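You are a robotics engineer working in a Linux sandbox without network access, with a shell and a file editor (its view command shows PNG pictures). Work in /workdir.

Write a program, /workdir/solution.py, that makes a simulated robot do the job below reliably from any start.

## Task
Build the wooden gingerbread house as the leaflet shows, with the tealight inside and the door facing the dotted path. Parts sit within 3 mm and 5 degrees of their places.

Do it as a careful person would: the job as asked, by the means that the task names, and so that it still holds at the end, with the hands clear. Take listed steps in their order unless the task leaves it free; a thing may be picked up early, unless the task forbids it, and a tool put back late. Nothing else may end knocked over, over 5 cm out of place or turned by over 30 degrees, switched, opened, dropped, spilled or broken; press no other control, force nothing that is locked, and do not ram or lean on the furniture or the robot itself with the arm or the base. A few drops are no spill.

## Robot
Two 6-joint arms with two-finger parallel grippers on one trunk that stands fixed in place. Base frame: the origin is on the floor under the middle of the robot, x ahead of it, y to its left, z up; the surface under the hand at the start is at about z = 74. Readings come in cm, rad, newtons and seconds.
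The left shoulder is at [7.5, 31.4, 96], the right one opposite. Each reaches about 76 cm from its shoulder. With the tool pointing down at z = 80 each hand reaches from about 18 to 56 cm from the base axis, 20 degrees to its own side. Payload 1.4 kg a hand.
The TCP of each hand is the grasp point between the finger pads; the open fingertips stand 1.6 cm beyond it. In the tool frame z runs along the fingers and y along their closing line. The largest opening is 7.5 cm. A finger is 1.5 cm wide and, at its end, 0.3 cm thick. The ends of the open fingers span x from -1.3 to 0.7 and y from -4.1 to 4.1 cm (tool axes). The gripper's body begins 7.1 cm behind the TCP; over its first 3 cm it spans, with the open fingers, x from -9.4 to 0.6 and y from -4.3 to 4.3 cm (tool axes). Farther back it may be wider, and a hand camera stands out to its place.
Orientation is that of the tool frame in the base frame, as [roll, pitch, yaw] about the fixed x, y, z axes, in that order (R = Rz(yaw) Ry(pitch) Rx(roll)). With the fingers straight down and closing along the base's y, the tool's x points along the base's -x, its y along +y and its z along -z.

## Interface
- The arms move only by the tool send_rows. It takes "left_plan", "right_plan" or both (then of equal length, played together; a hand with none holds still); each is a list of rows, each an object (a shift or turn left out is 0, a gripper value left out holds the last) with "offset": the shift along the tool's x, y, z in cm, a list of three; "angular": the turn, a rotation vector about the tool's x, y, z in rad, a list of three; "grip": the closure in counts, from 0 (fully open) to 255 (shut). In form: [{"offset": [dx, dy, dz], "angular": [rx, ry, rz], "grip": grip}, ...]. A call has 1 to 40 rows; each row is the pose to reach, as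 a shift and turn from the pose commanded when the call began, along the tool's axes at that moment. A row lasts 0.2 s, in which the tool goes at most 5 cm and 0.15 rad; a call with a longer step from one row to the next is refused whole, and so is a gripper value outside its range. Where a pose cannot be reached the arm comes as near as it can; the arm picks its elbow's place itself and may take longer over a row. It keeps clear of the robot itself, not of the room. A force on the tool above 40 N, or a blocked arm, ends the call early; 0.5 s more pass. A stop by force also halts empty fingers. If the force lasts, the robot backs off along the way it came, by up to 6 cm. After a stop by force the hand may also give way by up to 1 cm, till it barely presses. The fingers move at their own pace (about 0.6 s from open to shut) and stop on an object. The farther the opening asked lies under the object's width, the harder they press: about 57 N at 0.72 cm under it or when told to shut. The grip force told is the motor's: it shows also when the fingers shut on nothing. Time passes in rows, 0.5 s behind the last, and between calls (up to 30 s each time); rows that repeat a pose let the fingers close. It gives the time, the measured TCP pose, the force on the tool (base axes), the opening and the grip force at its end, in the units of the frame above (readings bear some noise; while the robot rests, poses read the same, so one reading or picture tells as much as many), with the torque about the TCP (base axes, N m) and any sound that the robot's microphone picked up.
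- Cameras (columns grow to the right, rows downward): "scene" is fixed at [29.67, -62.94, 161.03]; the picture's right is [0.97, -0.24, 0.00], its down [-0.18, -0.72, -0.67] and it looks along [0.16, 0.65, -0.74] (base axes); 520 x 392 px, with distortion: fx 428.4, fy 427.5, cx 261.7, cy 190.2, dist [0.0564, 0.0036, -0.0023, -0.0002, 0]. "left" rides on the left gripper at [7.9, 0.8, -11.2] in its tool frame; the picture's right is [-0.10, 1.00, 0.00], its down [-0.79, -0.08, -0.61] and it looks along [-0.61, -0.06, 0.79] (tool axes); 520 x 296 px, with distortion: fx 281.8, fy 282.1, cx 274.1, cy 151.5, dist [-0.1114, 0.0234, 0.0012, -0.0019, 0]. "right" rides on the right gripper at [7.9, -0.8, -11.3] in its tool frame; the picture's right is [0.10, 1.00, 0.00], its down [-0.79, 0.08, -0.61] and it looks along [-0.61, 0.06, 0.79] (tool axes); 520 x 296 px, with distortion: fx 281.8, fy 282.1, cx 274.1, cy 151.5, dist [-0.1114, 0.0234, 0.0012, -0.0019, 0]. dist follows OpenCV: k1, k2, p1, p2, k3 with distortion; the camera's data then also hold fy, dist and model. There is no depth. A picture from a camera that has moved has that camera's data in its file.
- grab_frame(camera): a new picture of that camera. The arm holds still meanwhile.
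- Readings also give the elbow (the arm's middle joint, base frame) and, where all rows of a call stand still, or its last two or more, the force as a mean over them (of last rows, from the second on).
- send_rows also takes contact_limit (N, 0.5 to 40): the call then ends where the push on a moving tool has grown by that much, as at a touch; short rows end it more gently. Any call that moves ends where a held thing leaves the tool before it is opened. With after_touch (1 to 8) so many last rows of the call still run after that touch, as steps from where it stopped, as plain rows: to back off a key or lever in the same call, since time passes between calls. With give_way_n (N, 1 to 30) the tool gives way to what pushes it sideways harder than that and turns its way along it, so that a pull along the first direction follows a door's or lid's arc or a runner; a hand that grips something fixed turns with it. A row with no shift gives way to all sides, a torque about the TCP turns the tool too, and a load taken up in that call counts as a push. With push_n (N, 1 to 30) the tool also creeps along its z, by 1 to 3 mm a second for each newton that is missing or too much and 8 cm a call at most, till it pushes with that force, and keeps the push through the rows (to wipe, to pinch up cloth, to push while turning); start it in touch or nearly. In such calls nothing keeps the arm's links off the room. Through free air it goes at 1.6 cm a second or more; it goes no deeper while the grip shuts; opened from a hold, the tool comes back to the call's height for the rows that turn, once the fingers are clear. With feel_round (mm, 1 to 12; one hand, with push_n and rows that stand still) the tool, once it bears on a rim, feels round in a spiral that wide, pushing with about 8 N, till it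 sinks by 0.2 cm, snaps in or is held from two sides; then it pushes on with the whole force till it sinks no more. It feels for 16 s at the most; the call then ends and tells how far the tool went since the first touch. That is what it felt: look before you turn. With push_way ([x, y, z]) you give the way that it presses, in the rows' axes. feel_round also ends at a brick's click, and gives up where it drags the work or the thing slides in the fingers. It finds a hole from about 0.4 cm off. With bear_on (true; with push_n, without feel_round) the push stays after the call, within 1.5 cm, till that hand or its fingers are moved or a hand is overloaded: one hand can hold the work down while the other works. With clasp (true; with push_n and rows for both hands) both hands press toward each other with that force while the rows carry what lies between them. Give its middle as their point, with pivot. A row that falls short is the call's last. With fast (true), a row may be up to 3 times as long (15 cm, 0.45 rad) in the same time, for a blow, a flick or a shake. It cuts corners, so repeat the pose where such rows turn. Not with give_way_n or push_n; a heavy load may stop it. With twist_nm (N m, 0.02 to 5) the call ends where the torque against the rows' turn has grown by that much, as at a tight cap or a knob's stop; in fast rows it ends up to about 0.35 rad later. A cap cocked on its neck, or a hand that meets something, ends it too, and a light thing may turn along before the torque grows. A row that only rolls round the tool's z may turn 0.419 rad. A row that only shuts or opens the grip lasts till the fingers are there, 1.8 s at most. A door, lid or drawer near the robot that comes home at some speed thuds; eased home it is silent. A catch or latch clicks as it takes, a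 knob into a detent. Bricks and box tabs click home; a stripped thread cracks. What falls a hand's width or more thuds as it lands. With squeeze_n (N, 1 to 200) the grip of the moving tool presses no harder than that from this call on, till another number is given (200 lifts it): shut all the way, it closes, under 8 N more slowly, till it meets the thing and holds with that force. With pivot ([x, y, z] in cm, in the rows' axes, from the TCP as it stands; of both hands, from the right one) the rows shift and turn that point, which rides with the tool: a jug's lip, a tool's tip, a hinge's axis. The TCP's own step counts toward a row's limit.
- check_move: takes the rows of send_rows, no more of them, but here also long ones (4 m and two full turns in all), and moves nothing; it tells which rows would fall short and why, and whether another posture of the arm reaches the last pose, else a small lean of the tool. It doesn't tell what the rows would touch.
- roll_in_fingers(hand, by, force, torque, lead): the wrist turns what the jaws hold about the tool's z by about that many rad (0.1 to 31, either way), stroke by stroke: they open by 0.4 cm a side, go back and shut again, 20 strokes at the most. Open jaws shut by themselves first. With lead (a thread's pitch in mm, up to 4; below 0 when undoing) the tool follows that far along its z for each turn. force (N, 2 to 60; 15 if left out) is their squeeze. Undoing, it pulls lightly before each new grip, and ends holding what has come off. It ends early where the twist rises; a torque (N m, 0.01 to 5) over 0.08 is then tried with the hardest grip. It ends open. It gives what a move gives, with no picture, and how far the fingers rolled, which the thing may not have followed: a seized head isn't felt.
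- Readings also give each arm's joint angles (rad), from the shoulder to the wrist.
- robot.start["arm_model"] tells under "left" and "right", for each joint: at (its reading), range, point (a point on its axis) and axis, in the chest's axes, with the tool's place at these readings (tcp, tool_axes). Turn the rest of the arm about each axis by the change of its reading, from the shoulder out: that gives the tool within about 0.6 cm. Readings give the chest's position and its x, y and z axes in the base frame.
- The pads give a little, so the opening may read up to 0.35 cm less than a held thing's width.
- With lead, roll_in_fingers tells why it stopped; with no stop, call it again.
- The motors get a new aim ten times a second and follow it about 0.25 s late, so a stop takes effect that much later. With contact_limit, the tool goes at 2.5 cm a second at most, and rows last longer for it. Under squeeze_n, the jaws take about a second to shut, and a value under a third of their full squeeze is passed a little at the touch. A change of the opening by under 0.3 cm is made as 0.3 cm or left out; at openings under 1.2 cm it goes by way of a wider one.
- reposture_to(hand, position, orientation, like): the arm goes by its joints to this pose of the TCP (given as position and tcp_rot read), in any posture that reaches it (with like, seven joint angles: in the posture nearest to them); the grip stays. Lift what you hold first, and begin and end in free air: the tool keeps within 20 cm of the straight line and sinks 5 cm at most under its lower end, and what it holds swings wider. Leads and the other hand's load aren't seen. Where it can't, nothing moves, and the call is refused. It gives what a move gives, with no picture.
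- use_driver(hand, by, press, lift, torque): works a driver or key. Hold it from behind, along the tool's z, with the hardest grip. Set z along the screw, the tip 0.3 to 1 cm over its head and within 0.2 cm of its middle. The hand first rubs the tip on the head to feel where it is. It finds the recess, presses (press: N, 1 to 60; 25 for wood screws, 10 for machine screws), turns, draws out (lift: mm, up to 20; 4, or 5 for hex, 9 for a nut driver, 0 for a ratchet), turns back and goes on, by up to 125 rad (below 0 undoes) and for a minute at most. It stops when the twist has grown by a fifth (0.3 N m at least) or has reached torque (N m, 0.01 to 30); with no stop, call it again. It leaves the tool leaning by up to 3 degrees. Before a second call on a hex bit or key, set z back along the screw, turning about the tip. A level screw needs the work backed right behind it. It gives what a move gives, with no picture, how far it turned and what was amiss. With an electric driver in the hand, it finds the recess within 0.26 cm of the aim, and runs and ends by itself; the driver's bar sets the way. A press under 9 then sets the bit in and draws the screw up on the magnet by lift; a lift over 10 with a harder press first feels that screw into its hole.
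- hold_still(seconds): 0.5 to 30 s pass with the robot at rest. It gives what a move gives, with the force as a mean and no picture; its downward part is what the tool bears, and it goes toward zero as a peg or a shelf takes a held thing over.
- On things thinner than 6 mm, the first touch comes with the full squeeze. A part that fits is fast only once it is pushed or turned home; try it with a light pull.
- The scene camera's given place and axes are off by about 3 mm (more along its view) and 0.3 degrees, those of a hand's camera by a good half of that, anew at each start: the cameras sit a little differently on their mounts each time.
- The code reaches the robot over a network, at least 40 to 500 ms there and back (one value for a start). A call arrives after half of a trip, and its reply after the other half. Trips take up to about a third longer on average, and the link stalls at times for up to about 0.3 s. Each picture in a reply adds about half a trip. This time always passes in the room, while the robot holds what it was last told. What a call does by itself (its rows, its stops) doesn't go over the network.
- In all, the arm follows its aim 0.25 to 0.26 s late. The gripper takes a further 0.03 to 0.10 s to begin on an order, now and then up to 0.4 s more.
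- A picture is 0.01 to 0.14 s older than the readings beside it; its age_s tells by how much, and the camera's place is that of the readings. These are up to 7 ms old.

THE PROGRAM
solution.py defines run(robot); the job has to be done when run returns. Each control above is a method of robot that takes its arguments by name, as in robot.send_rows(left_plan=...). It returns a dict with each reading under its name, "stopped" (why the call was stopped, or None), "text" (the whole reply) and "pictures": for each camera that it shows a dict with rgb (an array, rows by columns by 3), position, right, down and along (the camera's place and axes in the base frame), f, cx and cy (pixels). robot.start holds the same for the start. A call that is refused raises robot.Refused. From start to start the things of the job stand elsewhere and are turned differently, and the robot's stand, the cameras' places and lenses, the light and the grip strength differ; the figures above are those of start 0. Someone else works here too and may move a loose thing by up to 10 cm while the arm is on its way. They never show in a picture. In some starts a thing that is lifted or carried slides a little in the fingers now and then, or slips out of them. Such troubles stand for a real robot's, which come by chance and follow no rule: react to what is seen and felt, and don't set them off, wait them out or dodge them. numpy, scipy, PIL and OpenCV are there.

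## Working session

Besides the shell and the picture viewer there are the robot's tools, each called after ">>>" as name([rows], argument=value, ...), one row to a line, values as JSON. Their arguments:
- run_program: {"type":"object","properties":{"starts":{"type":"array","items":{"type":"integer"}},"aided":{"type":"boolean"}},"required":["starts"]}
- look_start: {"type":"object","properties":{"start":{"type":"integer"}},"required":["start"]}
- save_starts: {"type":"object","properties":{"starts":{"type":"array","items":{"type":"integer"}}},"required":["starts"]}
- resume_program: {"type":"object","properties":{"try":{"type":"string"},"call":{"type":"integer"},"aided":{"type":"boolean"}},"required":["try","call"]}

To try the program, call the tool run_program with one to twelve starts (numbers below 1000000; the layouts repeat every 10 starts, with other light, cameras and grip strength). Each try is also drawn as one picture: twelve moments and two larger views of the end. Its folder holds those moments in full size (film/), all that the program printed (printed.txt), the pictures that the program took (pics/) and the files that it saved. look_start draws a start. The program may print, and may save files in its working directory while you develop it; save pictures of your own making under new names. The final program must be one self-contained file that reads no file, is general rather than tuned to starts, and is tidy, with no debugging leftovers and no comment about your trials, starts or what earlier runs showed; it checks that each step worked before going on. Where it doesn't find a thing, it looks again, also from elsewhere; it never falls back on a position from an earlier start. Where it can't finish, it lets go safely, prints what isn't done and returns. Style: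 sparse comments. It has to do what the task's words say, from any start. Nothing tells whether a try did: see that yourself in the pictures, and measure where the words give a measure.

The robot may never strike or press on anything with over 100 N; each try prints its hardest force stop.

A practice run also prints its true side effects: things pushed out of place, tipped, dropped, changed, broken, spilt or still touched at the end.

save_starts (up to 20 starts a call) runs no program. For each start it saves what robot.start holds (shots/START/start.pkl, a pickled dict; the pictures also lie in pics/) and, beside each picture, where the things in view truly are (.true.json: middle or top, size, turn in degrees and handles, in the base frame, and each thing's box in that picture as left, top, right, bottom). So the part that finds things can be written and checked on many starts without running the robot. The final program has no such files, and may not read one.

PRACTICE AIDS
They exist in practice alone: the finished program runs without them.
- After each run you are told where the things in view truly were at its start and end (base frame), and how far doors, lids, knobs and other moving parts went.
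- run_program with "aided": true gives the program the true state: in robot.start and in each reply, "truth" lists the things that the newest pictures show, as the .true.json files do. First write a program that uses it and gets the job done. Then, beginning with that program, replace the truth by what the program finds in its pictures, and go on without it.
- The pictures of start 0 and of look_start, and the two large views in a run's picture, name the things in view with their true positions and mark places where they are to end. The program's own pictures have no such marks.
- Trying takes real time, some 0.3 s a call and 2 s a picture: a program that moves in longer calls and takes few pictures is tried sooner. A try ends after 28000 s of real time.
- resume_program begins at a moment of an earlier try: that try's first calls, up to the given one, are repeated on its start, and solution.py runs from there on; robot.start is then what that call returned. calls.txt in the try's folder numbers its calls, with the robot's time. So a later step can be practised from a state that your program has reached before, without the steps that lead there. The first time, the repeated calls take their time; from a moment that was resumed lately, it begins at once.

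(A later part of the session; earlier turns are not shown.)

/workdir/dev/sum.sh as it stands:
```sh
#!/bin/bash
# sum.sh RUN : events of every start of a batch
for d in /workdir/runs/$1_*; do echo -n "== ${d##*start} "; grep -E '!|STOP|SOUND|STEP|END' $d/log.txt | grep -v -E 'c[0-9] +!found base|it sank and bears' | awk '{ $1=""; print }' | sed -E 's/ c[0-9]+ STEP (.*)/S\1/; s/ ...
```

>>> run_program(starts=[140,141,142,143,144,145,146,147,148,149])

```text
start 140: the program ran to its end; ended at 2154 s after 1166 calls; force stops 0; side effects: house back is still touched; picture: runs/020_start140/film.png
truly, at the start (base frame, cm): snowy house base middle [57.7, 2.3, 77.8], turned -84.0 degrees; door gable middle [59.1, 37.8, 81.0], turned -82.0 degrees; window gable middle [60.6, 26.3, 81.0], turned -82.0 degrees; side wall middle [54.3, 37.2, 77.9], turned -82.0 degrees; side wall middle [55.8, 25.7, 77.9], turned -82.0 degrees; roof panel middle [51.6, -17.4, 75.2], turned -88.0 degrees; roof panel middle [51.2, -29.5, 75.2], turned -91.0 degrees; ridge bar middle [67.7, -18.0, 75.2], turned -12.0 degrees; chimney middle [62.7, -34.8, 75.6], turned -100.0 degrees; battery tealight middle [42.5, 11.2, 75.8], turned -111.0 degrees; wooden fir middle [36.4, 19.5, 77.1], turned -61.0 degrees; wooden fir middle [44.5, 29.1, 77.1], turned -108.0 degrees; striped lamp post middle [49.1, 35.8, 77.1], turned -84.0 degrees; slotted wall holder middle [57.5, 31.8, 75.1], turned -82.0 degrees
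truly, at the end (base frame, cm): snowy house base middle [57.7, 2.3, 77.8], turned -84.0 degrees; door gable middle [59.1, 37.8, 81.0], turned -82.0 degrees; window gable middle [21.7, 46.1, 98.3], turned -44.0 degrees; side wall middle [61.0, -1.9, 78.7], turned 6.0 degrees; side wall middle [60.0, 7.0, 78.7], turned 6.0 degrees; roof panel middle [51.6, -17.4, 75.2], turned -88.0 degrees; roof panel middle [51.2, -29.5, 75.2], turned -91.0 degrees; ridge bar middle [67.7, -18.0, 75.2], turned -12.0 degrees; chimney middle [62.7, -34.8, 75.6], turned -100.0 degrees; battery tealight middle [60.5, 2.6, 77.4], turned -40.0 degrees; wooden fir middle [44.5, 29.1, 77.1], turned -108.0 degrees; striped lamp post middle [49.1, 35.8, 77.1], turned -84.0 degrees
Stopped: the window gable does not go in. Not in place: window gable, door gable, roof panel, roof panel, ridge bar, chimney, lamp post, fir, fir

start 141: the program ran to its end; ended at 1346 s after 714 calls; force stops 0; side effects: none; picture: runs/020_start141/film.png
truly, at the start (base frame, cm): snowy house base middle [52.3, 2.9, 77.8], turned -96.0 degrees; door gable middle [58.1, 33.5, 81.0], turned -90.0 degrees; window gable middle [58.0, 21.9, 81.0], turned -90.0 degrees; side wall middle [53.3, 33.5, 77.9], turned -90.0 degrees; side wall middle [53.2, 21.9, 77.9], turned -90.0 degrees; roof panel middle [50.8, -14.8, 75.2], turned -93.0 degrees; roof panel middle [42.7, -31.0, 75.2], turned -110.0 degrees; ridge bar middle [63.0, -18.6, 75.2], turned 3.0 degrees; chimney middle [56.5, -30.3, 75.6], turned -103.0 degrees; battery tealight middle [36.0, 15.1, 75.8], turned -97.0 degrees; wooden fir middle [39.0, 21.1, 77.1], turned -107.0 degrees; wooden fir middle [36.9, 30.1, 77.1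], turned -119.0 degrees; striped lamp post middle [47.2, 35.9, 77.1], turned -85.0 degrees
truly, at the end (base frame, cm): snowy house base middle [52.3, 2.9, 77.8], turned -96.0 degrees; door gable middle [50.1, 3.2, 81.8], turned -97.0 degrees; window gable middle [60.0, 2.0, 81.8], turned -97.0 degrees; side wall middle [55.5, 7.1, 78.7], turned -7.0 degrees; roof panel middle [55.5, 7.0, 84.2], turned 83.0 degrees; roof panel middle [54.6, -1.8, 84.2], turned -97.0 degrees; ridge bar middle [55.2, 2.7, 87.6], turned 83.0 degrees; chimney middle [55.2, 2.8, 89.1], turned 12.0 degrees; wooden fir middle [46.0, 10.7, 78.7], turned -76.0 degrees; wooden fir middle [44.4, -3.3, 78.7], turned -27.0 degrees; striped lamp post middle [44.5, 6.8, 78.7], turned 170.0 degrees

start 142: the program ran to its end; ended at 1590 s after 777 calls; force stops 0; side effects: none; picture: runs/020_start142/film.png
truly, at the start (base frame, cm): snowy house base middle [49.2, 2.3, 77.8], turned -100.0 degrees; door gable middle [59.1, 33.8, 81.0], turned -80.0 degrees; window gable middle [61.2, 22.4, 81.0], turned -80.0 degrees; side wall middle [54.4, 32.9, 77.9], turned -80.0 degrees; side wall middle [56.5, 21.5, 77.9], turned -80.0 degrees; roof panel middle [45.3, -15.3, 75.2], turned -91.0 degrees; roof panel middle [45.9, -31.0, 75.2], turned -79.0 degrees; ridge bar middle [59.2, -18.2, 75.2], turned -22.0 degrees; chimney middle [71.6, -30.8, 75.6], turned -102.0 degrees; battery tealight middle [47.0, 17.5, 75.8], turned -90.0 degrees; wooden fir middle [43.5, 23.9, 77.1], turned -68.0 degrees; wooden fir middle [43.2, 30.4, 77.1], turned -84.0 degrees; striped lamp post middle [47.7, 36.3, 77.1], turned -67.0 degrees
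truly, at the end (base frame, cm): snowy house base middle [49.3, 2.3, 77.8], turned -100.0 degrees; door gable middle [47.1, 2.7, 81.8], turned -100.0 degrees; window gable middle [56.9, 1.0, 81.8], turned -100.0 degrees; side wall middle [51.2, -2.7, 78.7], turned -10.0 degrees; side wall middle [52.8, 6.2, 78.7], turned -10.0 degrees; roof panel middle [52.9, 6.1, 84.2], turned 80.0 degrees; roof panel middle [51.2, -2.5, 84.2], turned -100.0 degrees; ridge bar middle [52.0, 1.8, 87.6], turned 80.0 degrees; chimney middle [52.0, 1.8, 89.1], turned -17.0 degrees; wooden fir middle [43.5, 10.5, 78.7], turned -28.0 degrees; wooden fir middle [41.0, -3.5, 78.7], turned -129.0 degrees; striped lamp post middle [41.7, 6.6, 78.7], turned -74.0 degrees

start 143: the program ran to its end; ended at 2006 s after 929 calls; force stops 0; side effects: none; picture: runs/020_start143/film.png
truly, at the start (base frame, cm): snowy house base middle [50.6, 2.1, 77.8], turned -86.0 degrees; door gable middle [63.8, 31.9, 81.0], turned -93.0 degrees; window gable middle [63.2, 20.3, 81.0], turned -93.0 degrees; side wall middle [59.0, 32.2, 77.9], turned -93.0 degrees; side wall middle [58.4, 20.6, 77.9], turned -93.0 degrees; roof panel middle [47.4, -16.3, 75.2], turned -84.0 degrees; roof panel middle [47.0, -31.9, 75.2], turned -81.0 degrees; ridge bar middle [67.1, -14.1, 75.2], turned 16.0 degrees; chimney middle [57.7, -33.7, 75.6], turned -82.0 degrees; battery tealight middle [35.6, 12.3, 75.8], turned -95.0 degrees; wooden fir middle [37.5, 22.6, 77.1], turned -112.0 degrees; wooden fir middle [36.4, 29.9, 77.1], turned -114.0 degrees; striped lamp post middle [49.9, 39.3, 77.1], turned -108.0 degrees; slotted wall holder middle [61.1, 26.2, 75.1], turned -93.0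 degrees
truly, at the end (base frame, cm): snowy house base middle [50.6, 2.1, 77.8], turned -86.0 degrees; door gable middle [48.4, 1.9, 81.8], turned -86.0 degrees; window gable middle [58.4, 2.7, 81.8], turned -86.0 degrees; side wall middle [53.0, 6.7, 78.7], turned -176.0 degrees; side wall middle [53.8, -2.2, 78.7], turned 4.0 degrees; roof panel middle [53.8, -2.1, 84.2], turned -86.0 degrees; roof panel middle [53.0, 6.7, 84.2], turned 94.0 degrees; ridge bar middle [53.6, 2.2, 87.6], turned 94.0 degrees; chimney middle [53.6, 2.2, 89.1], turned 40.0 degrees; wooden fir middle [44.1, -5.5, 78.7], turned -128.0 degrees; wooden fir middle [43.0, 8.6, 78.7], turned -86.0 degrees; striped lamp post middle [42.2, 4.4, 78.7], turned 34.0 degrees

start 144: the program ran to its end; ended at 1510 s after 750 calls; force stops 0; side effects: none; picture: runs/020_start144/film.png
truly, at the start (base frame, cm): snowy house base middle [57.1, 3.1, 77.8], turned -85.0 degrees; door gable middle [59.7, 34.1, 81.0], turned -80.0 degrees; window gable middle [61.8, 22.7, 81.0], turned -80.0 degrees; side wall middle [55.0, 33.3, 77.9], turned -80.0 degrees; side wall middle [57.1, 21.9, 77.9], turned -80.0 degrees; roof panel middle [44.4, -17.3, 75.2], turned -93.0 degrees; roof panel middle [45.6, -31.8, 75.2], turned -70.0 degrees; ridge bar middle [65.2, -17.5, 75.2], turned -15.0 degrees; chimney middle [73.3, -18.6, 75.6], turned -84.0 degrees; battery tealight middle [44.4, 18.9, 75.8], turned -110.0 degrees; wooden fir middle [35.1, 18.6, 77.1], turned -126.0 degrees; wooden fir middle [38.4, 26.6, 77.1], turned -71.0 degrees; striped lamp post middle [48.2, 41.4, 77.1], turned -101.0 degrees; slotted wall holder middle [58.4, 28.0, 75.1], turned -80.0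 degrees
truly, at the end (base frame, cm): snowy house base middle [57.1, 3.1, 77.8], turned -85.0 degrees; door gable middle [54.9, 2.9, 81.8], turned -85.0 degrees; window gable middle [64.8, 3.8, 81.8], turned -85.0 degrees; side wall middle [59.4, 7.8, 78.7], turned 5.0 degrees; roof panel middle [59.4, 7.7, 84.2], turned 95.0 degrees; roof panel middle [60.3, -1.0, 84.2], turned -85.0 degrees; ridge bar middle [60.0, 3.2, 87.6], turned -85.0 degrees; chimney middle [60.0, 3.2, 89.1], turned -34.0 degrees; wooden fir middle [50.6, -4.6, 78.7], turned -116.0 degrees; wooden fir middle [49.4, 9.5, 78.7], turned -143.0 degrees; striped lamp post middle [48.7, 5.3, 78.7], turned 167.0 degrees

start 145: the program ran to its end; ended at 1739 s after 832 calls; force stops 0; side effects: none; picture: runs/020_start145/film.png
truly, at the start (base frame, cm): snowy house base middle [50.4, 3.5, 77.8], turned -92.0 degrees; door gable middle [63.1, 33.5, 81.0], turned -82.0 degrees; window gable middle [64.7, 22.0, 81.0], turned -82.0 degrees; side wall middle [58.3, 32.8, 77.9], turned -82.0 degrees; side wall middle [59.9, 21.4, 77.9], turned -82.0 degrees; roof panel middle [44.0, -14.6, 75.2], turned -89.0 degrees; roof panel middle [40.3, -27.1, 75.2], turned -87.0 degrees; ridge bar middle [61.5, -17.3, 75.2], turned -38.0 degrees; chimney middle [65.0, -33.6, 75.6], turned -63.0 degrees; battery tealight middle [45.2, 17.7, 75.8], turned -84.0 degrees; wooden fir middle [49.0, 23.5, 77.1], turned -59.0 degrees; wooden fir middle [35.5, 26.6, 77.1], turned -113.0 degrees; striped lamp post middle [47.9, 28.9, 77.1], turned -69.0 degrees
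truly, at the end (base frame, cm): snowy house base middle [50.4, 3.4, 77.8], turned -92.0 degrees; door gable middle [48.2, 3.5, 81.8], turned -92.0 degrees; window gable middle [58.2, 3.2, 81.8], turned -92.0 degrees; side wall middle [53.3, 7.9, 78.7], turned -2.0 degrees; roof panel middle [53.3, 7.7, 84.2], turned 88.0 degrees; roof panel middle [52.9, -1.0, 84.2], turned -92.0 degrees; ridge bar middle [53.1, 3.2, 87.6], turned -92.0 degrees; chimney middle [53.0, 3.2, 89.1], turned 17.0 degrees; wooden fir middle [43.5, 10.7, 78.7], turned -22.0 degrees; wooden fir middle [43.0, -3.4, 78.7], turned -19.0 degrees; striped lamp post middle [42.3, 6.7, 78.7], turned -4.0 degrees

start 146: the program ran to its end; ended at 950 s after 446 calls; force stops 0; side effects: none; picture: runs/020_start146/film.png
truly, at the start (base frame, cm): snowy house base middle [54.8, 3.3, 77.8], turned -90.0 degrees; door gable middle [60.4, 34.4, 81.0], turned -85.0 degrees; window gable middle [61.4, 22.9, 81.0], turned -85.0 degrees; side wall middle [55.6, 34.0, 77.9], turned -85.0 degrees; side wall middle [56.6, 22.4, 77.9], turned -85.0 degrees; roof panel middle [45.7, -15.5, 75.2], turned -71.0 degrees; roof panel middle [43.4, -29.5, 75.2], turned -99.0 degrees; ridge bar middle [63.4, -20.0, 75.2], turned 12.0 degrees; chimney middle [73.3, -25.9, 75.6], turned -58.0 degrees; battery tealight middle [38.3, 11.2, 75.8], turned -59.0 degrees; wooden fir middle [40.2, 19.3, 77.1], turned -96.0 degrees; wooden fir middle [40.5, 32.8, 77.1], turned -110.0 degrees; striped lamp post middle [47.3, 29.3, 77.1], turned -117.0 degrees
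truly, at the end (base frame, cm): snowy house base middle [54.8, 3.3, 77.8], turned -90.0 degrees; door gable middle [52.5, 3.3, 81.8], turned -90.0 degrees; window gable middle [62.5, 3.2, 81.8], turned -90.0 degrees; side wall middle [57.6, -1.3, 78.7], turned -1.0 degrees; side wall middle [57.6, 7.7, 78.7], turned -1.0 degrees; roof panel middle [57.5, 7.6, 84.2], turned 89.0 degrees; roof panel middle [57.4, -1.2, 84.2], turned -91.0 degrees; ridge bar middle [57.6, 3.2, 87.6], turned 90.0 degrees; chimney middle [73.3, -25.9, 75.6], turned -58.0 degrees; wooden fir middle [40.2, 19.3, 77.1], turned -96.0 degrees; wooden fir middle [40.5, 32.8, 77.1], turned -110.0 degrees; striped lamp post middle [47.3, 29.3, 77.1], turned -117.0 degrees
Stopped: no hand reaches both the chimney and its place. Not in place: chimney, lamp post, fir, fir

start 147: the program ran to its end; ended at 1266 s after 654 calls; force stops 0; side effects: none; picture: runs/020_start147/film.png
truly, at the start (base frame, cm): snowy house base middle [49.0, 0.3, 77.8], turned -91.0 degrees; door gable middle [60.8, 30.7, 81.0], turned -98.0 degrees; window gable middle [59.2, 19.3, 81.0], turned -98.0 degrees; side wall middle [56.0, 31.4, 77.9], turned -98.0 degrees; side wall middle [54.5, 19.9, 77.9], turned -98.0 degrees; roof panel middle [47.8, -17.0, 75.2], turned -95.0 degrees; roof panel middle [44.9, -29.8, 75.2], turned -95.0 degrees; ridge bar middle [63.0, -18.6, 75.2], turned -14.0 degrees; chimney middle [71.7, -29.1, 75.6], turned -73.0 degrees; battery tealight middle [45.5, 14.9, 75.8], turned -112.0 degrees; wooden fir middle [40.4, 22.2, 77.1], turned -53.0 degrees; wooden fir middle [47.6, 25.4, 77.1], turned -65.0 degrees; striped lamp post middle [37.5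, 28.2, 77.1], turned -89.0 degrees; slotted wall holder middle [57.6, 25.3, 75.1], turned -98.0 degrees
truly, at the end (base frame, cm): snowy house base middle [49.1, 0.3, 77.8], turned -91.0 degrees; door gable middle [46.8, 0.4, 81.8], turned -91.0 degrees; window gable middle [56.8, 0.2, 81.8], turned -91.0 degrees; side wall middle [51.7, -4.2, 78.7], turned 179.0 degrees; side wall middle [51.9, 4.7, 78.7], turned -1.0 degrees; roof panel middle [51.9, 4.7, 84.2], turned 89.0 degrees; roof panel middle [51.7, -4.1, 84.2], turned -91.0 degrees; ridge bar middle [51.9, 0.4, 87.6], turned 89.0 degrees; chimney middle [51.9, 0.4, 89.1], turned 20.0 degrees; wooden fir middle [42.1, 7.6, 78.7], turned -2.0 degrees; wooden fir middle [41.8, -6.6, 78.7], turned 28.0 degrees; striped lamp post middle [40.9, 3.5, 78.7], turned -21.0 degrees

start 148: the program ran to its end; ended at 1774 s after 889 calls; force stops 0; side effects: none; picture: runs/020_start148/film.png
truly, at the start (base frame, cm): snowy house base middle [49.3, 12.8, 77.8], turned -85.0 degrees; door gable middle [60.4, 43.9, 81.0], turned -68.0 degrees; window gable middle [64.8, 33.2, 81.0], turned -68.0 degrees; side wall middle [55.9, 42.1, 77.9], turned -68.0 degrees; side wall middle [60.4, 31.4, 77.9], turned -68.0 degrees; roof panel middle [46.3, -7.2, 75.2], turned -85.0 degrees; roof panel middle [50.1, -22.0, 75.2], turned -72.0 degrees; ridge bar middle [63.3, -6.4, 75.2], turned -13.0 degrees; chimney middle [64.5, -19.8, 75.6], turned -93.0 degrees; battery tealight middle [48.0, 29.2, 75.8], turned -120.0 degrees; wooden fir middle [39.5, 27.4, 77.1], turned -95.0 degrees; wooden fir middle [42.4, 38.7, 77.1], turned -58.0 degrees; striped lamp post middle [47.7, 42.5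, 77.1], turned -54.0 degrees; slotted wall holder middle [60.4, 37.6, 75.1], turned -68.0 degrees
truly, at the end (base frame, cm): snowy house base middle [49.3, 12.8, 77.8], turned -85.0 degrees; door gable middle [47.1, 12.6, 81.8], turned -85.0 degrees; window gable middle [57.1, 13.4, 81.8], turned -85.0 degrees; side wall middle [52.4, 8.5, 78.7], turned 5.0 degrees; side wall middle [51.6, 17.5, 78.7], turned 4.0 degrees; roof panel middle [52.4, 8.6, 84.2], turned -85.0 degrees; roof panel middle [51.6, 17.3, 84.2], turned 95.0 degrees; ridge bar middle [52.0, 12.9, 87.6], turned 95.0 degrees; chimney middle [52.0, 12.9, 89.1], turned -24.0 degrees; wooden fir middle [42.8, 5.1, 78.7], turned 30.0 degrees; wooden fir middle [41.6, 19.3, 78.7], turned -35.0 degrees; striped lamp post middle [40.9, 15.1, 78.7], turned -1.0 degrees

start 149: the program ran to its end; ended at 1477 s after 711 calls; force stops 0; side effects: none; picture: runs/020_start149/film.png
truly, at the start (base frame, cm): snowy house base middle [57.6, 2.3, 77.8], turned -100.0 degrees; door gable middle [61.1, 33.4, 81.0], turned -102.0 degrees; window gable middle [58.7, 22.1, 81.0], turned -102.0 degrees; side wall middle [56.4, 34.4, 77.9], turned -102.0 degrees; side wall middle [54.0, 23.1, 77.9], turned -102.0 degrees; roof panel middle [50.4, -16.6, 75.2], turned -100.0 degrees; roof panel middle [42.3, -30.3, 75.2], turned -89.0 degrees; ridge bar middle [61.8, -18.5, 75.2], turned -10.0 degrees; chimney middle [54.3, -30.1, 75.6], turned -79.0 degrees; battery tealight middle [43.1, 18.4, 75.8], turned -104.0 degrees; wooden fir middle [40.3, 24.7, 77.1], turned -83.0 degrees; wooden fir middle [42.0, 29.9, 77.1], turned -93.0 degrees; striped lamp post middle [46.1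, 34.9, 77.1], turned -123.0 degrees
truly, at the end (base frame, cm): snowy house base middle [57.6, 2.3, 77.8], turned -100.0 degrees; door gable middle [55.4, 2.8, 81.8], turned -100.0 degrees; window gable middle [65.2, 1.0, 81.8], turned -100.0 degrees; side wall middle [61.1, 6.3, 78.7], turned 170.0 degrees; side wall middle [59.6, -2.6, 78.7], turned 170.0 degrees; roof panel middle [59.6, -2.4, 84.2], turned -100.0 degrees; roof panel middle [61.1, 6.2, 84.2], turned 80.0 degrees; ridge bar middle [60.5, 2.0, 87.6], turned 80.0 degrees; chimney middle [60.5, 2.0, 89.1], turned 9.0 degrees; wooden fir middle [51.8, 10.5, 78.7], turned -50.0 degrees; wooden fir middle [49.4, -3.4, 78.7], turned 4.0 degrees; striped lamp post middle [50.1, 6.7, 78.7], turned -82.0 degrees
```

```bash
cd /workdir && cp -r src /tmp/src_020 && bash dev/sum.sh 020
```

```text
== 140 S-1; c51 slip [-0.03 -0.03 0.08 -2.2 2.0 0.1] 38 -> 59; c75 slip [-0.12 -0.15 0.29 -3.8 4.0 0.3] 30 -> 45;S1; c391 T:the window gable does not go in; c1076 PUT BACK window gable; c1079 gone base 38 285; c1165 T:the window gable does not go in; c1166 END;
== 141 S-1; c714 END;
== 142 S-1; c33 gone tealight 106 164; c33 T:the tealight has moved; c36 found tealight;S1; c777 END;
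== 143 S-1; c831 T:the fir does not go in; c927 T:left arm: no clear way back; c929 END;
== 144 S-1; c300 gone roof panel 43 294; c300 found roof panel; c300 T:the roof panel has moved; c382 T:right arm: cannot be lined up;S6; c750 END;
== 145 S-1; c65 slip [-0.01 -0.13 0.09 0.2 0.0 -0.2] 105 -> 138;S1; c695 T:the fir does not go in;S11; c832 END;
== 146 S-1; c10 found base;S0; c444 T:no hand reaches both the chimney and its place; c446 END;
== 147 S-1; c654 END;
== 148 S-1; c54 slip [-0.01 -0.13 0.07 0.0 -0.1 -0.1] 94 -> 123;S1; c735 T:the fir does not go in;S11; c889 END;
== 149 S-1; c431 gone roof panel 11 318; c431 found roof panel; c431 T:the roof panel has moved;S7; c711 END;
```

```bash
cd /workdir && cat dev/lg.sh dev/ins.py dev/view.py
```

```text
#!/bin/bash
# lg.sh RUN_START FROM TO : log lines by call, short
awk -v a=$2 -v b=$3 '{c=substr($2,2)+0; if(c>=a&&c<=b){$1="";print}}' /workdir/runs/$1*/log.txt | sed -E 's/ LOST.*//; s/\b0\././g; s/-0\./-./g' | cut -c1-${4:-230}
import sys,glob,re
# ins.py RUNS NAME [all]: the course of insertions (only the odd ones unless all)
n=0;al=[]
for d in sorted(sum((glob.glob(f'/workdir/runs/{r}*') for r in sys.argv[1].split(',')),[])):
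    out=None
    for l in open(d+'/log.txt'):
        if 'PLACE' in l: out=[l.split()[3][:4],l.split()[1]] if re.search(sys.argv[2],l) else None;on=False;sinks=0
        if out is None: continue
        v=re.findall(r'\[([^\]]*)\]',l)
        f=lambda s,n=3:' '.join(re.sub(r'^(-?)0\.',r'\1.',x) for x in s.replace(',','').split()[:n])
        if ' align ' in l: out.append('A('+f(v[0],2)+')' if 'ok' in l else 'a')
        elif ' sink' in l: on=True;sinks+=1
        elif ' sunk' in l: on=False
        elif on and ' part ' in l: out.append('('+f(v[0])+')')
        elif on and ' dip ' in l: out.append('d')
        elif 'slip' in l: out.append('slip')
        if 'sits' in l or 'TROUBLE' in l:
            n+=1;al.append(out.count('a'))
            if sys.argv[3:] or sinks!=1 or out.count('d')>3 or 'ok' not in l: print(d[-3:],' '.join(out).replace('d (','d(').replace('a a','aa')[:330],'SITS '+f(v[0],6) if 'sits' in l else 'TROUBLE')
            out=None
print(n,'insertions; extra aligns',[al.count(k) for k in range(8)])
import sys,os,pickle,glob
os.environ.setdefault('OMP_NUM_THREADS','1')
sys.path.insert(0,'/workdir')
from my.dev import *
_h=open('/workdir/dev/hook.py').read()
exec(_h[_h.index('ARM_KEYS ='):_h.index('def wrap(')])
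class Run:
    def __init__(s,name):
        s.dir=glob.glob(f'/workdir/runs/{name}*')[0] if not name.startswith('/') else name;s.recs=[]
        with open(s.dir+'/snaps.pkl','rb') as f:
            try:
                while 1:s.recs.append(pickle.load(f))
            except EOFError:pass
        s.looks={r['call']:r for r in s.recs if r['kind']=='look'}
        s.start=[r for r in s.recs if 'start' in r][0]['start']
        class R:
            start=s.start
            class Refused(Exception):pass
            def reposture_to(x,**k):return s.start
        s.job=Job(R())
    def pic(s,n,c,p):
        if not hasattr(s,'files'):
            fs=sorted((f for f in glob.glob(s.dir+'/pics/*.png') if int(os.path.basename(f).split('_')[0])),key=lambda f:int(os.path.basename(f).split('_')[0]))
            off=0
            ns=[int(l.split()[0]) for l in open(s.dir+'/calls.txt') if 'grab_frame' in l][-len(fs):];s.files=dict(zip(ns,fs))
            if len(ns)!=len(fs):print('pictures',len(ns),len(fs))
        f=s.files[n];assert c in f[-10:]
        return dict(p,rgb=cv2.imread(f)[:,:,::-1])
    def load(s,call,when='after'):
        r=s.looks[call];j=s.job;restore(j,r[when])
        return [View(s.pic(n,c,p),j.arms[c].tool,j.arms[c].mount) for n,c,p in r['pics']]
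    def show(s,calls,out='/tmp/v.png',k=2,when='after',dots=False,cols=2,crop=None,refit=False):
        ims=[];lab=[]
        for c in calls:
            vs=s.load(c,'before' if refit else when)
            if refit: s.job.study(vs)
            B=s.job.bodies()
            for v,(n,cam,p) in zip(vs,s.looks[c]['pics']):
                sets=None
                if dots:
                    sets=edge_sets([v],B)
                    for e in sets:e.match(2)
                im=overlay(v,B,k,sets)
                if crop:
                    held=[a.held for a in s.job.arms.values() if a.held]
                    t=held[0] if held else s.job.built[-1]
                    u=(v.pixels(t.corners().mean(0))+.5)*k;u=np.array(im.shape[1::-1])-u
                    im=cv2.getRectSubPix(im,(crop,crop*3//4),tuple(map(float,u)))
                ims.append(im[::-1,::-1].copy() if cam=='scene' else im);lab.append(f'{n} {cam}')
        mont(ims,cols,out,1,lab)
if __name__=='__main__':
    kw=dict(a.split('=') for a in sys.argv[3:]);Run(sys.argv[1]).show(eval(sys.argv[2]+','),**{k:eval(v) for k,v in kw.items()})
```

```bash
cd /workdir && bash dev/lg.sh 020_start140 170 300 200 | cut -c1-200 | head -150
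```

```text
 c172 look l+r ba:479/533 ro:318/319 ro:53/53 te:53/65 ri:426/432 si:397/473 | l[-.01 .01 .05 -.1 -.1 -.0] r[.02 .03 .01 -.0 -.0 .0] | held[-.00 .02 .01 .1 .1 .2]
 c172 part [.12 .03 6.37 .2 .0 .7]
 c172 align [.07 .08 .07 .2 .0 .7] ok
 c172 sink
 c173 dip [ . 14.] -> [ . 9. 2. 3. -2. .] F [-9.4, 8.0, -.7]
 c175 look l+r ba:509/590 ro:306/306 ro:50/50 te:77/93 ri:415/418 si:426/475 | l[-.10 -.01 -.08 .0 -.2 -.0] r[.00 .02 .01 .0 .0 -.0] | held[-.06 -.01 .04 -.1 .3 -.2]
 c175 part [-.13 .14 5.89 .6 .8 .4]
 c176 dip [. 7.] -> [ 2. 3. 1. -9. . .] F [7.7, -7.4, 2.1]
 c178 look l+r ba:483/564 ro:323/324 ro:50/50 te:84/103 ri:409/415 si:413/466 | l[.08 .01 .07 -.1 .2 .0] r[.01 .01 -.00 .0 .0 .0] | held[.01 -.00 -.04 -.0 -.0 .0]
 c178 part [-.04 .03 5.57 .5 .8 .5]
 c179 slide [-1.09 -.04 -1.08 -.7 .8 -.1] -> [-.05 -.00 -.03 .3 -.1 .1] F [1.3, -.5, -.9] w .5
 c181 look l+r ba:529/607 ro:321/321 ro:51/51 te:75/103 ri:427/430 si:349/396 | l[.21 -.00 .10 -.2 .0 .1] r[.01 -.01 .02 .0 .0 .0] | held[.04 .00 .02 -.0 .0 .1]
 c181 part [-.04 -.01 3.97 .0 -.1 -.1]
 c182 slide [-1.00 -.01 -1.11 .1 -.1 .1] -> [.05 -.03 -.14 .2 .1 -.1] F [6.7, -5.8, .6] w .5
 c184 look l+r ba:544/616 ro:320/321 ro:51/51 te:78/103 ri:416/425 si:276/322 | l[-.06 .02 .00 -.1 -.1 -.0] r[.01 .02 .02 -.0 .0 -.0] | held[.00 .02 .00 .1 .1 .1]
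 c184 part [-.03 .03 2.62 -.1 .1 .2]
 c185 slide [-1.03 .02 -1.10 -.0 .1 -.2] -> [-.23 -.00 -.22 .1 .0 -.0] F [.5, .2, -.3] w .5
 c187 look l+r ba:532/599 ro:364/366 ro:51/51 te:73/106 ri:397/403 si:224/259 wi:32/41 | l[-.02 -.00 -.02 -.2 .0 -.1] r[.00 .01 .00 -.0 .0 .0] | held[-.01 -.02 .01 -.2 .0 -.1]
 c187 part [-.03 -.01 1.46 -.3 .1 .0]
 c188 slide [-1.04 .01 -1.09 .2 .1 -.2] -> [-.32 .11 -.23 -.1 -.2 -.3] F [-.3, -.3, -.3] w .5
 c190 look l+r ba:539/606 ho:35/50 ro:386/388 ro:51/51 te:72/105 ri:407/413 si:192/209 wi:31/41 | l[.06 -.12 -.04 -.0 .1 .0] r[-.03 -.02 .03 -.0 .0 .0] | held[.02 -.03 -.00 -.3 -.3 -.0]
 c190 part [.01 -.08 .33 -.4 -.5 .1]
 c191 slide [-.33 -.04 -.40 .3 -.5 -.3] -> [-.24 -.02 -.30 .4 -.2 -.1] F [-3.5, 1.9, .2] w .5
 c193 look l+r ba:536/600 ho:34/47 ro:375/377 ro:51/51 te:74/107 ri:384/396 si:196/210 | l[-.04 -.03 -.03 -.0 -.0 -.0] r[-.02 .01 .02 -.0 .0 -.0] | held[.01 -.01 .02 -.2 -.1 .0]
 c193 part [.06 -.08 .26 -.6 -.3 -.1]
 c194 dip [. 7.] -> [ . . 7. -11. . .] F [-3.1, 2.2, .0]
 c196 look l+r ba:539/608 ho:40/48 ro:380/381 ro:51/51 te:80/103 ri:392/403 si:198/214 | l[.05 .01 .03 -.1 .0 .0] r[.01 -.00 .01 -.0 .0 .0] | held[-.00 -.01 .01 -.2 .1 .0]
 c196 part [.07 -.09 .07 -.9 -.3 -.1]
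 c196 sunk
 c197 jaws left 2.2 -> 2.21 .0
 c198 slide [-.00 .00 3.50 .0 .0 .0] -> [.12 .03 -.00 -.1 .1 -.0] F [5.9, -5.9, -1.0] w 2.21
 c200 look l+r ba:546/611 ho:73/99 ro:479/485 ro:51/51 te:62/84 ri:453/459 si:247/256 wi:30/42 | l[.10 -.13 -.06 .1 -.1 .2] r[-.01 -.02 .03 .0 -.0 -.0]
 c200 sits [.01 -.06 .02 -.4 -.2 -.2] ok
 c200 built te[-.00 .02 .04 .0 -.1 -.0] si[.01 -.06 .02 -.4 -.2 -.2]
 c200 STEP 2
 c200 PICK left side wall [55.97 25.44 74.8 ] tool z [ .11 -.56 -.82]
 c200 jaws left 2.2 -> 2.21 .0
 c201 travel left 2 to [55.14 30.03 86.14] qerr [-6 -4 1 -6 5 5]
 c202 look l ba:206/208 ho:158/182 fi:121/123 fi:93/93 si:86/87 si:77/82 do:148/154 wi:300/309 | l[-.01 .11 -.27 -.3 .0 -.2]
 c203 slide [-.10 .36 -3.93 -1.1 .4 -.8] -> [.04 -.24 .23 .1 -.1 -.4] F [-5.2, -.7, -1.5] w 2.21
 c207 look l ba:224/228 ho:169/214 fi:127/129 fi:155/162 si:68/68 si:101/105 do:191/261 wi:272/289 | l[-.07 -.02 -.05 -.0 .0 -.0]
 c207 align [-.04 -.06 -.08 -.0 -2.5 1.2] ok
 c208 slide [-.04 -.06 -3.58 -.0 -2.5 1.2] -> [.05 -.10 -.03 -.0 -.1 -.1] F [2.2, .4, -.3] w 2.21
 c210 look l ba:156/160 ho:237/278 fi:93/94 fi:130/139 si:78/80 si:134/140 do:169/205 wi:281/302 | l[-.05 .02 -.03 -.0 .1 .0]
 c210 align [-.03 -.00 -.01 -.2 .0 .9] ok
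 c211 jaws left 0 -> .5 57.3
 c212 slide [1.49 -.12 2.13 .0 .0 .0] -> [-.07 -.04 -.11 -.3 -.1 .1] F [-3.2, -.1, -1.1] w .5
 c213 look l ba:242/245 ho:140/181 fi:143/145 fi:92/94 si:162/193 do:49/49 wi:290/295 | l[-.01 .01 -.00 -.0 -.0 -.0] | held[.02 .00 .06 -.1 .4 .1]
 c213 PLACE side wall
 c213 part [-2.05 18.97 1.99 2.5 -2.0 -89.1]
 c214 travel left 2 to [59.05 6.64 88.4 ] qerr [ 1 0 -4 11 -10 -9]
 c214 jaws right 7.5 -> 7.5 .2
 c214 travel right 1 to [ 61.66 -23.16 88.31] qerr [0 0 0 0 0 0]
 c214 watcher 2 [ 60.72 -35.19 95.01] [ .06 .89 -.46]
 c218 look l+r ba:478/530 ho:100/126 ro:325/326 ro:52/52 te:38/59 ri:290/299 si:524/530 si:341/383 wi:129/131 | l[.15 -.10 .04 -.1 .1 .1] r[-.05 -.02 -.02 .0 -.0 .0] | held[-.01 .01 -.04 -.1 -.2 .1]
 c218 part [-.46 -.08 7.26 .1 .5 -.8]
 c219 slide [-.16 -.03 -1.07 .4 .5 .8] -> [.22 .10 .10 -.3 .4 .4] F [4.7, -3.1, .3] w .5
 c224 look l+r ba:512/566 ho:93/117 ro:325/325 ro:53/53 te:44/68 ri:290/298 si:522/525 si:362/405 wi:121/125 | l[-.11 .01 -.05 -.2 -.2 -.1] r[-.02 .02 -.00 -.0 .0 .0] | held[-.00 .01 -.01 .1 -.1 .1]
 c224 part [.11 .08 6.55 .2 -.2 .6]
 c224 align [.04 .12 .25 .2 -.2 .6]
 c228 look l+r ba:519/571 ho:85/113 ro:321/321 ro:52/52 te:50/79 ri:274/284 si:518/521 si:356/420 wi:116/120 | l[.12 -.00 .08 -.1 .1 .0] r[.00 -.01 -.00 .0 .0 .0] | held[.03 .01 -.01 -.0 .0 .1]
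 c228 part [-.07 -.01 6.25 .0 .3 .5]
 c228 align [-.14 .03 -.05 .0 .3 .5]
 c233 look l+r ba:517/571 ho:82/106 ro:316/316 ro:52/52 te:47/78 ri:272/290 si:529/532 si:332/413 wi:101/106 | l[.02 -.01 .01 -.1 -.0 -.0] r[.00 -.01 .01 .0 .0 .0] | held[.00 .00 .00 -.0 -.0 .1]
 c233 part [-.04 .00 6.25 -.0 -.0 .4]
 c233 align [-.10 .04 -.05 -.0 -.0 .4] ok
 c233 sink
 c234 dip [ . 13.] -> [ . 7. 3. . -2. .] F [-8.4, 4.1, -2.4]
 c236 look l+r ba:555/602 ho:77/112 ro:316/316 ro:52/52 te:67/88 ri:280/289 si:524/526 si:381/424 wi:124/129 | l[-.02 .02 -.04 -.1 -.0 .0] r[.01 .00 .00 -.0 .0 .0] | held[.01 -.01 .01 .1 -.0 -.2]
 c236 part [-.21 .11 5.81 .4 .5 .3]
 c237 dip [. 8.] -> [ . 3. -2. 2. . .] F [-7.1, 5.6, -1.6]
 c239 look l+r ba:549/602 ho:68/102 ro:320/320 ro:53/53 te:61/91 ri:280/290 si:521/523 si:383/437 wi:121/129 | l[-.05 -.00 -.03 -.0 -.1 -.1] r[.01 .01 -.00 -.0 .0 .0] | held[.01 -.00 -.00 .0 -.0 -.0]
 c239 part [-.17 .11 5.73 .4 .5 .2]
 c240 slide [-.76 .07 -1.30 -.5 .5 .0] -> [-.08 -.06 -.16 .1 .1 -.1] F [2.7, -1.9, .5] w .5
 c242 look l+r ba:567/605 ho:93/120 ro:320/320 ro:53/53 te:76/106 ri:272/288 si:521/524 si:331/401 wi:57/64 | l[.03 .06 .03 -.1 .0 -.1] r[.02 .01 -.00 -.0 .0 .0] | held[.03 .00 -.02 -.1 -.0 .2]
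 c242 part [-.03 .04 4.31 -.1 .2 .3]
 c243 slide [-.85 .05 -1.24 -.1 .2 -.3] -> [-.17 .08 -.16 -.1 -.0 -.0] F [1.0, .0, -.9] w .5
 c245 look l+r ba:568/604 ho:54/97 ro:314/315 ro:52/52 te:76/109 ri:248/248 si:514/524 si:329/376 wi:54/58 | l[.01 -.00 -.03 -.1 -.1 .0] r[.02 -.00 .00 .0 .0 .0] | held[.01 .01 -.02 .1 .0 .2]
 c245 part [.04 .05 3.06 .1 -.0 .2]
 c246 slide [-.89 .04 -1.21 -.2 -.0 -.1] -> [-.28 .05 -.35 -.1 -.1 .0] F [.4, -.5, 1.6] w .5
 c248 look l+r ba:580/621 ho:67/122 ro:315/316 ro:53/53 te:80/112 ri:213/213 si:482/487 si:246/277 wi:56/60 | l[-.04 -.00 -.03 -.0 -.1 -.1] r[.01 .01 .00 -.0 -.0 .0] | held[.00 .01 -.01 .2 -.0 -.0]
 c248 part [.08 .07 2.04 .3 -.2 .0]
 c249 slide [-.91 .04 -1.19 -.2 -.2 .2] -> [-.12 .04 -.20 -.2 .0 -.0] F [.6, -.1, .0] w .5
 c251 look l+r ba:581/616 ho:68/147 ro:315/316 ro:52/52 te:79/114 ri:163/163 si:505/505 si:157/181 wi:53/57 | l[-.01 -.00 -.03 .0 -.1 .0] r[.00 .00 .01 -.0 .0 -.0] | held[.02 .00 -.01 .0 -.3 -.1]
 c251 part [-.00 .07 .77 .2 -.3 -.0]
 c252 slide [-.53 .05 -.81 -.1 -.3 .1] -> [-.18 .05 -.28 -.0 -.4 .0] F [-5.8, 3.0, 1.2] w .5
 c254 look l+r ba:578/608 ho:64/161 ro:317/318 ro:52/52 te:86/110 ri:148/148 si:510/512 si:103/129 wi:48/53 | l[.01 .01 -.00 .0 -.0 -.0] r[.01 -.00 -.00 -.0 .0 -.0] | held[.02 .00 -.00 .1 -.3 -.1]
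 c254 part [.02 .07 .12 .1 -.7 -.0]
 c255 slide [-.14 .06 -.28 -.1 -.7 .1] -> [-.14 .01 -.22 .0 -.1 -.2] F [-5.2, 2.9, -.8] w .5
 c257 look l+r ba:577/604 ho:62/161 ro:315/316 ro:52/52 te:68/116 ri:150/150 si:502/505 si:105/124 wi:40/49 | l[.02 .03 .03 .0 -.0 .0] r[.01 .00 .00 -.0 .0 -.0] | held[.02 .00 .02 .1 -.3 -.1]
 c257 part [.04 .06 .04 -.1 -.4 .0]
 c257 sunk
 c258 jaws left 2.2 -> 2.21 .2
 c259 slide [-.00 .01 3.50 .0 .0 .1] -> [-.14 -.13 -.03 .3 -.3 .1] F [-2.1, 1.6, -1.5] w 2.21
 c261 look l+r ba:556/609 ho:77/154 ro:313/313 ro:52/52 te:69/96 ri:267/269 si:498/502 si:135/166 wi:133/145 | l[.11 -.08 -.01 .0 .1 .1] r[-.00 -.02 -.00 .0 -.0 .0]
 c261 sits [.01 .11 .03 .8 -.0 .1] ok
 c261 built te[.03 .03 .04 -.4 -.4 -.0] si[.01 -.00 .01 -.1 .1 -.1] si[.01 .11 .03 .8 -.0 .1]
 c261 STEP 3
 c261 PICK left window gable [60.67 26.1 74.81] tool z [ .83 .11 -.55]
 c261 jaws left 2.18 -> 2.21 .1
 c262 travel right 1 to [ 25.04 -49. 101.93] qerr [-2 -1 3 2 2 2]
 c263 travel left 2 to [45.09 21.85 79.39] qerr [ 3 3 -3 4 8 4]
 c264 look l ba:301/303 ho:151/155 la:149/151 fi:162/174 si:269/293 wi:101/102 | l[.04 .07 -.05 .3 -.3 -.2]
 c265 travel left 1 to [53.96 24.88 91.12] qerr [ 2 -7 -1 1 3 2]
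 c266 look l ba:78/86 si:80/88 do:292/293 wi:302/303 | l[.07 -.01 .02 .2 .1 -.2]
 c267 slide [-.42 -.20 -3.64 .7 .4 -.4] -> [.18 .03 -.16 -.0 .6 .1] F [.5, -.5, .0] w 2.21
 c270 look l ba:129/140 do:339/341 wi:282/290 | l[-.02 .02 .00 .0 -.0 -.1]
 c270 align [-.11 .03 .02 .0 -.1 .2] ok
 c271 slide [-.11 .03 -3.48 .0 -.1 .2] -> [.07 -.04 -.07 .0 .0 .2] F [-.9, .2, .2] w 2.21
 c272 look l ba:110/120 do:341/346 wi:285/300 | l[.04 -.02 -.01 .1 -.0 -.0]
 c272 align [.10 -.10 -.07 .3 .4 .3] ok
 c273 jaws left 0 -> .48 56.8
 c274 slide [2.19 -.01 1.40 .0 .0 .0] -> [.29 .05 -.02 -.1 .4 .1] F [-.3, -.5, -.3] w .48
 c275 look l ba:63/65 do:254/256 wi:273/292 | l[.03 .00 .02 .0 .0 -.0] | held[-.05 .03 .04 .3 .2 .8]
 c275 PLACE window gable
 c275 part [-23.53 -2.36 1.56 .6 .6 2.2]
 c276 travel left 2 to [64.24 2.74 94.9 ] qerr [ 6 2 -2 7 -8 -2]
 c276 jaws right 7.5 -> 7.5 .1
 c277 travel right 1 to [ 49.72 -11.5 84.46] qerr [ 7 3 -7 -1 6 2]
 c277 watcher 2 [ 41.23 -21.39 88.97] [ .64 .71 -.3 ]
 c279 look l+r ba:279/292 ho:94/118 ro:326/332 la:51/54 fi:48/48 fi:73/73 ri:225/225 si:210/217 si:141/146 do:114/115 wi:458/495 | l[.05 -.03 .10 .0 .0 .1] r[.00 .08 -.00 .2 -.1 -.3] | held[.00 .04 -.
 c279 part [-.11 -.13 7.22 -.9 .3 -1.1]
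 c280 slide [-.79 .10 -.51 .8 .9 .9] -> [.20 .13 .06 -.2 .5 .2] F [-1.0, .5, -.7] w .48
 c285 look l+r ba:276/286 ho:98/119 ro:328/331 la:51/53 fi:49/49 fi:73/73 ri:222/222 si:204/212 si:143/147 do:119/119 wi:504/533 | l[.10 .01 .06 .0 .1 .1] r[.01 -.02 -.00 .0 -.0 -.0] | held[.01 -.01 -
 c285 part [.08 .02 6.14 -.3 -.4 -.2]
 c285 align [.03 -.04 -.16 -.3 -.4 -.2]
 c290 look l+r ba:277/291 ho:96/118 ro:327/333 la:51/53 fi:45/45 fi:70/70 ri:217/217 si:202/204 si:147/149 do:121/121 wi:485/510 | l[.04 .01 .02 .0 .0 .1] r[-.01 -.02 -.01 .0 -.0 -.0] | held[-.01 -.00
 c290 part [.01 .01 6.13 -.3 -.1 -.6]
 c290 align [-.04 -.05 -.17 -.3 -.1 -.6]
 c295 look l+r ba:293/301 ho:103/122 ro:323/333 la:53/55 fi:42/42 fi:73/73 ri:220/220 si:207/211 si:152/154 do:117/119 wi:494/531 | l[-.02 -.00 -.01 .0 -.0 .0] r[-.01 -.01 -.00 -.0 .0 .0] | held[.01 .
 c295 part [-.04 -.12 6.14 -.4 -.2 -.3]
 c295 align [-.08 -.17 -.16 -.4 -.2 -.3]
 c300 look l+r ba:283/297 ho:100/119 ro:329/335 la:50/52 fi:45/45 fi:73/73 ri:225/225 si:201/202 si:148/151 do:117/120 wi:487/523 | l[-.01 .02 -.00 .0 -.0 .0] r[-.00 -.02 -.01 -.0 -.0 .0] | held[.01 .
 c300 part [.02 .06 6.31 -.0 -.3 -.5]
 c300 align [-.02 .00 .01 -.0 -.3 -.5] ok
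 c300 sink
```

```bash
cd /workdir && bash dev/lg.sh 020_start140 300 392 130 | grep -E 'part|dip|slide|TROUB|align' | grep -v look | cut -c1-120 | head -70
```

```text
 c300 part [.02 .06 6.31 -.0 -.3 -.5]
 c300 align [-.02 .00 .01 -.0 -.3 -.5] ok
 c301 dip [-. 12.] -> [ 2. 8. -1. . 2. .] F [-11.1, 7.2, -2.6]
 c303 part [-.08 .04 5.93 -.3 .1 -.6]
 c304 dip [-. 7.] -> [-2. 2. -2. . . .] F [2.6, -1.4, -.3]
 c306 part [-.04 .02 5.80 -.5 .0 -.6]
 c307 dip [-. 7.] -> [ . . 2. -2. . .] F [-.3, .2, -.3]
 c309 part [-.05 -.00 5.76 -.6 .0 -.6]
 c310 dip [. 7.] -> [ . 2. . -2. . .] F [-1.5, 1.0, -.7]
 c312 part [-.04 .02 5.71 -.5 .0 -.7]
 c313 slide [.82 -.00 .58 -.1 .3 .3] -> [.32 .04 .15 -.2 .4 .1] F [1.1, -1.9, -.8] w .48
 c315 part [-.08 -.12 6.27 -.7 -.0 -.6]
 c319 part [.07 .02 6.34 -.4 -.6 -.0]
 c319 align [.04 -.05 .04 -.4 -.6 -.0] ok
 c320 dip [ . 13.] -> [ . 7. . -2. . -2.] F [-2.0, .5, -.8]
 c322 part [-.00 -.02 5.93 -.6 -.2 -.1]
 c323 dip [. 7.] -> [-2. . 2. -3. 1. .] F [-4.5, 2.2, -.6]
 c325 part [.00 -.00 5.88 -.6 -.2 .1]
 c326 dip [. 7.] -> [ 2. 2. 4. -6. . .] F [-1.1, .3, -.5]
 c328 part [.02 .04 5.76 -.5 -.3 -.1]
 c329 dip [. 7.] -> [. . . . . .] F [-.8, .7, -.8]
 c331 part [.02 .03 5.76 -.5 -.2 -.1]
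 c332 dip [. 7.] -> [ . 2. . -1. 2. .] F [-6.1, 4.2, -1.8]
 c334 part [.00 .07 5.68 -.4 -.2 -.1]
 c335 slide [.86 .01 .65 -.1 .2 .3] -> [-.05 -.02 .03 -.1 .0 -.1] F [6.6, -3.9, 2.0] w .48
 c337 part [.00 .07 6.70 -.3 -.4 -.1]
 c342 part [.05 -.06 6.10 -.8 -.4 .5]
 c342 align [.02 -.11 -.20 -.8 -.4 .5]
 c347 part [.01 .03 6.38 -.5 -.3 .1]
 c347 align [-.02 -.02 .08 -.5 -.3 .1] ok
 c348 dip [ . 13.] -> [ . 13. -1. -4. 2. 2.] F [-9.5, 7.0, -3.0]
 c350 part [-.03 .05 5.77 -.7 -.1 .2]
 c351 dip [-. 7.] -> [ . 1. . -2. . .] F [-4.6, 2.2, -1.7]
 c353 part [.01 .06 5.74 -.7 -.1 .1]
 c354 slide [-1.38 -.00 -.66 -.1 .7 -.1] -> [-1.01 .14 -.59 -.1 -.7 -.3] F [-5.8, 4.3, .5] w .48
 c356 part [-.10 .24 5.48 .7 -.2 .2]
 c357 dip [. 7.] -> [ . . -2. . 2. -2.] F [-6.8, 4.5, -1.7]
 c359 part [-.12 .25 5.50 .7 -.1 .2]
 c360 slide [-1.30 .13 -.72 -.1 -.7 -.2] -> [-1.35 .14 -.53 -.3 -1.3 -.5] F [3.9, -3.0, 4.1] w .48
 c362 part [-.15 .40 5.42 1.3 -.2 .0]
 c363 slide [1.07 .13 .90 -.5 -1.9 -.2] -> [.01 .04 -.09 -.1 .3 .0] F [-.6, .1, -.7] w .48
 c365 part [-.11 -.32 6.80 -1.1 -.4 -.6]
 c366 slide [-.37 .28 -.39 .7 1.1 .1] -> [.10 .15 .07 -.2 .3 .1] F [-.6, .4, -.6] w .48
 c371 part [.11 .06 6.17 -.5 -.4 .5]
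 c371 align [.02 .02 -.13 -.5 -.4 .5] ok
 c372 dip [ . 10.] -> [ . -2. 3. -3. . .] F [-.2, .5, .8]
 c374 part [.15 .07 6.18 -.5 -.4 .7]
 c375 dip [ . 10.] -> [ . . 2. -2. . .] F [-9.4, 6.3, -2.4]
 c377 part [.16 .07 6.16 -.5 -.3 .7]
 c378 slide [.34 -.03 .24 .1 -.1 -.0] -> [-.03 .08 -.16 -.1 .2 .2] F [-6.5, 5.4, -2.1] w .48
 c380 part [-.01 -.14 6.64 -1.0 .0 .7]
 c384 part [.09 .00 6.19 -.9 .2 .3]
 c384 align [-.03 -.04 -.11 -.9 .2 .3] ok
 c385 dip [ . 10.] -> [-2. 2. . -1. . .] F [-3.9, 2.4, -.6]
 c387 part [.07 .02 6.14 -.9 .3 .3]
 c388 dip [. 9.] -> [ 2. . 3. -4. 3. .] F [-5.1, 3.6, -.8]
 c390 part [.03 .06 6.08 -1.0 .4 .3]
 c391 slide [.40 .02 .32 -.1 -.1 .0] -> [-.31 .05 -.28 -.0 .1 .1] F [6.8, -4.3, 3.1] w .48
 c391 !TROUBLE the window gable does not go in
```

```bash
cd /workdir && /tmp/run.sh dev/view.py 020_start140 "300,306" k=3 crop=700 2>&1 | tail -3; cat /tmp/run.sh
```

```text
#!/bin/bash
cd /workdir; export OMP_NUM_THREADS=1 OPENBLAS_NUM_THREADS=1; python -c "import sys;sys.argv=sys.argv[1:];exec(open(sys.argv[0]).read())" "$@"
```

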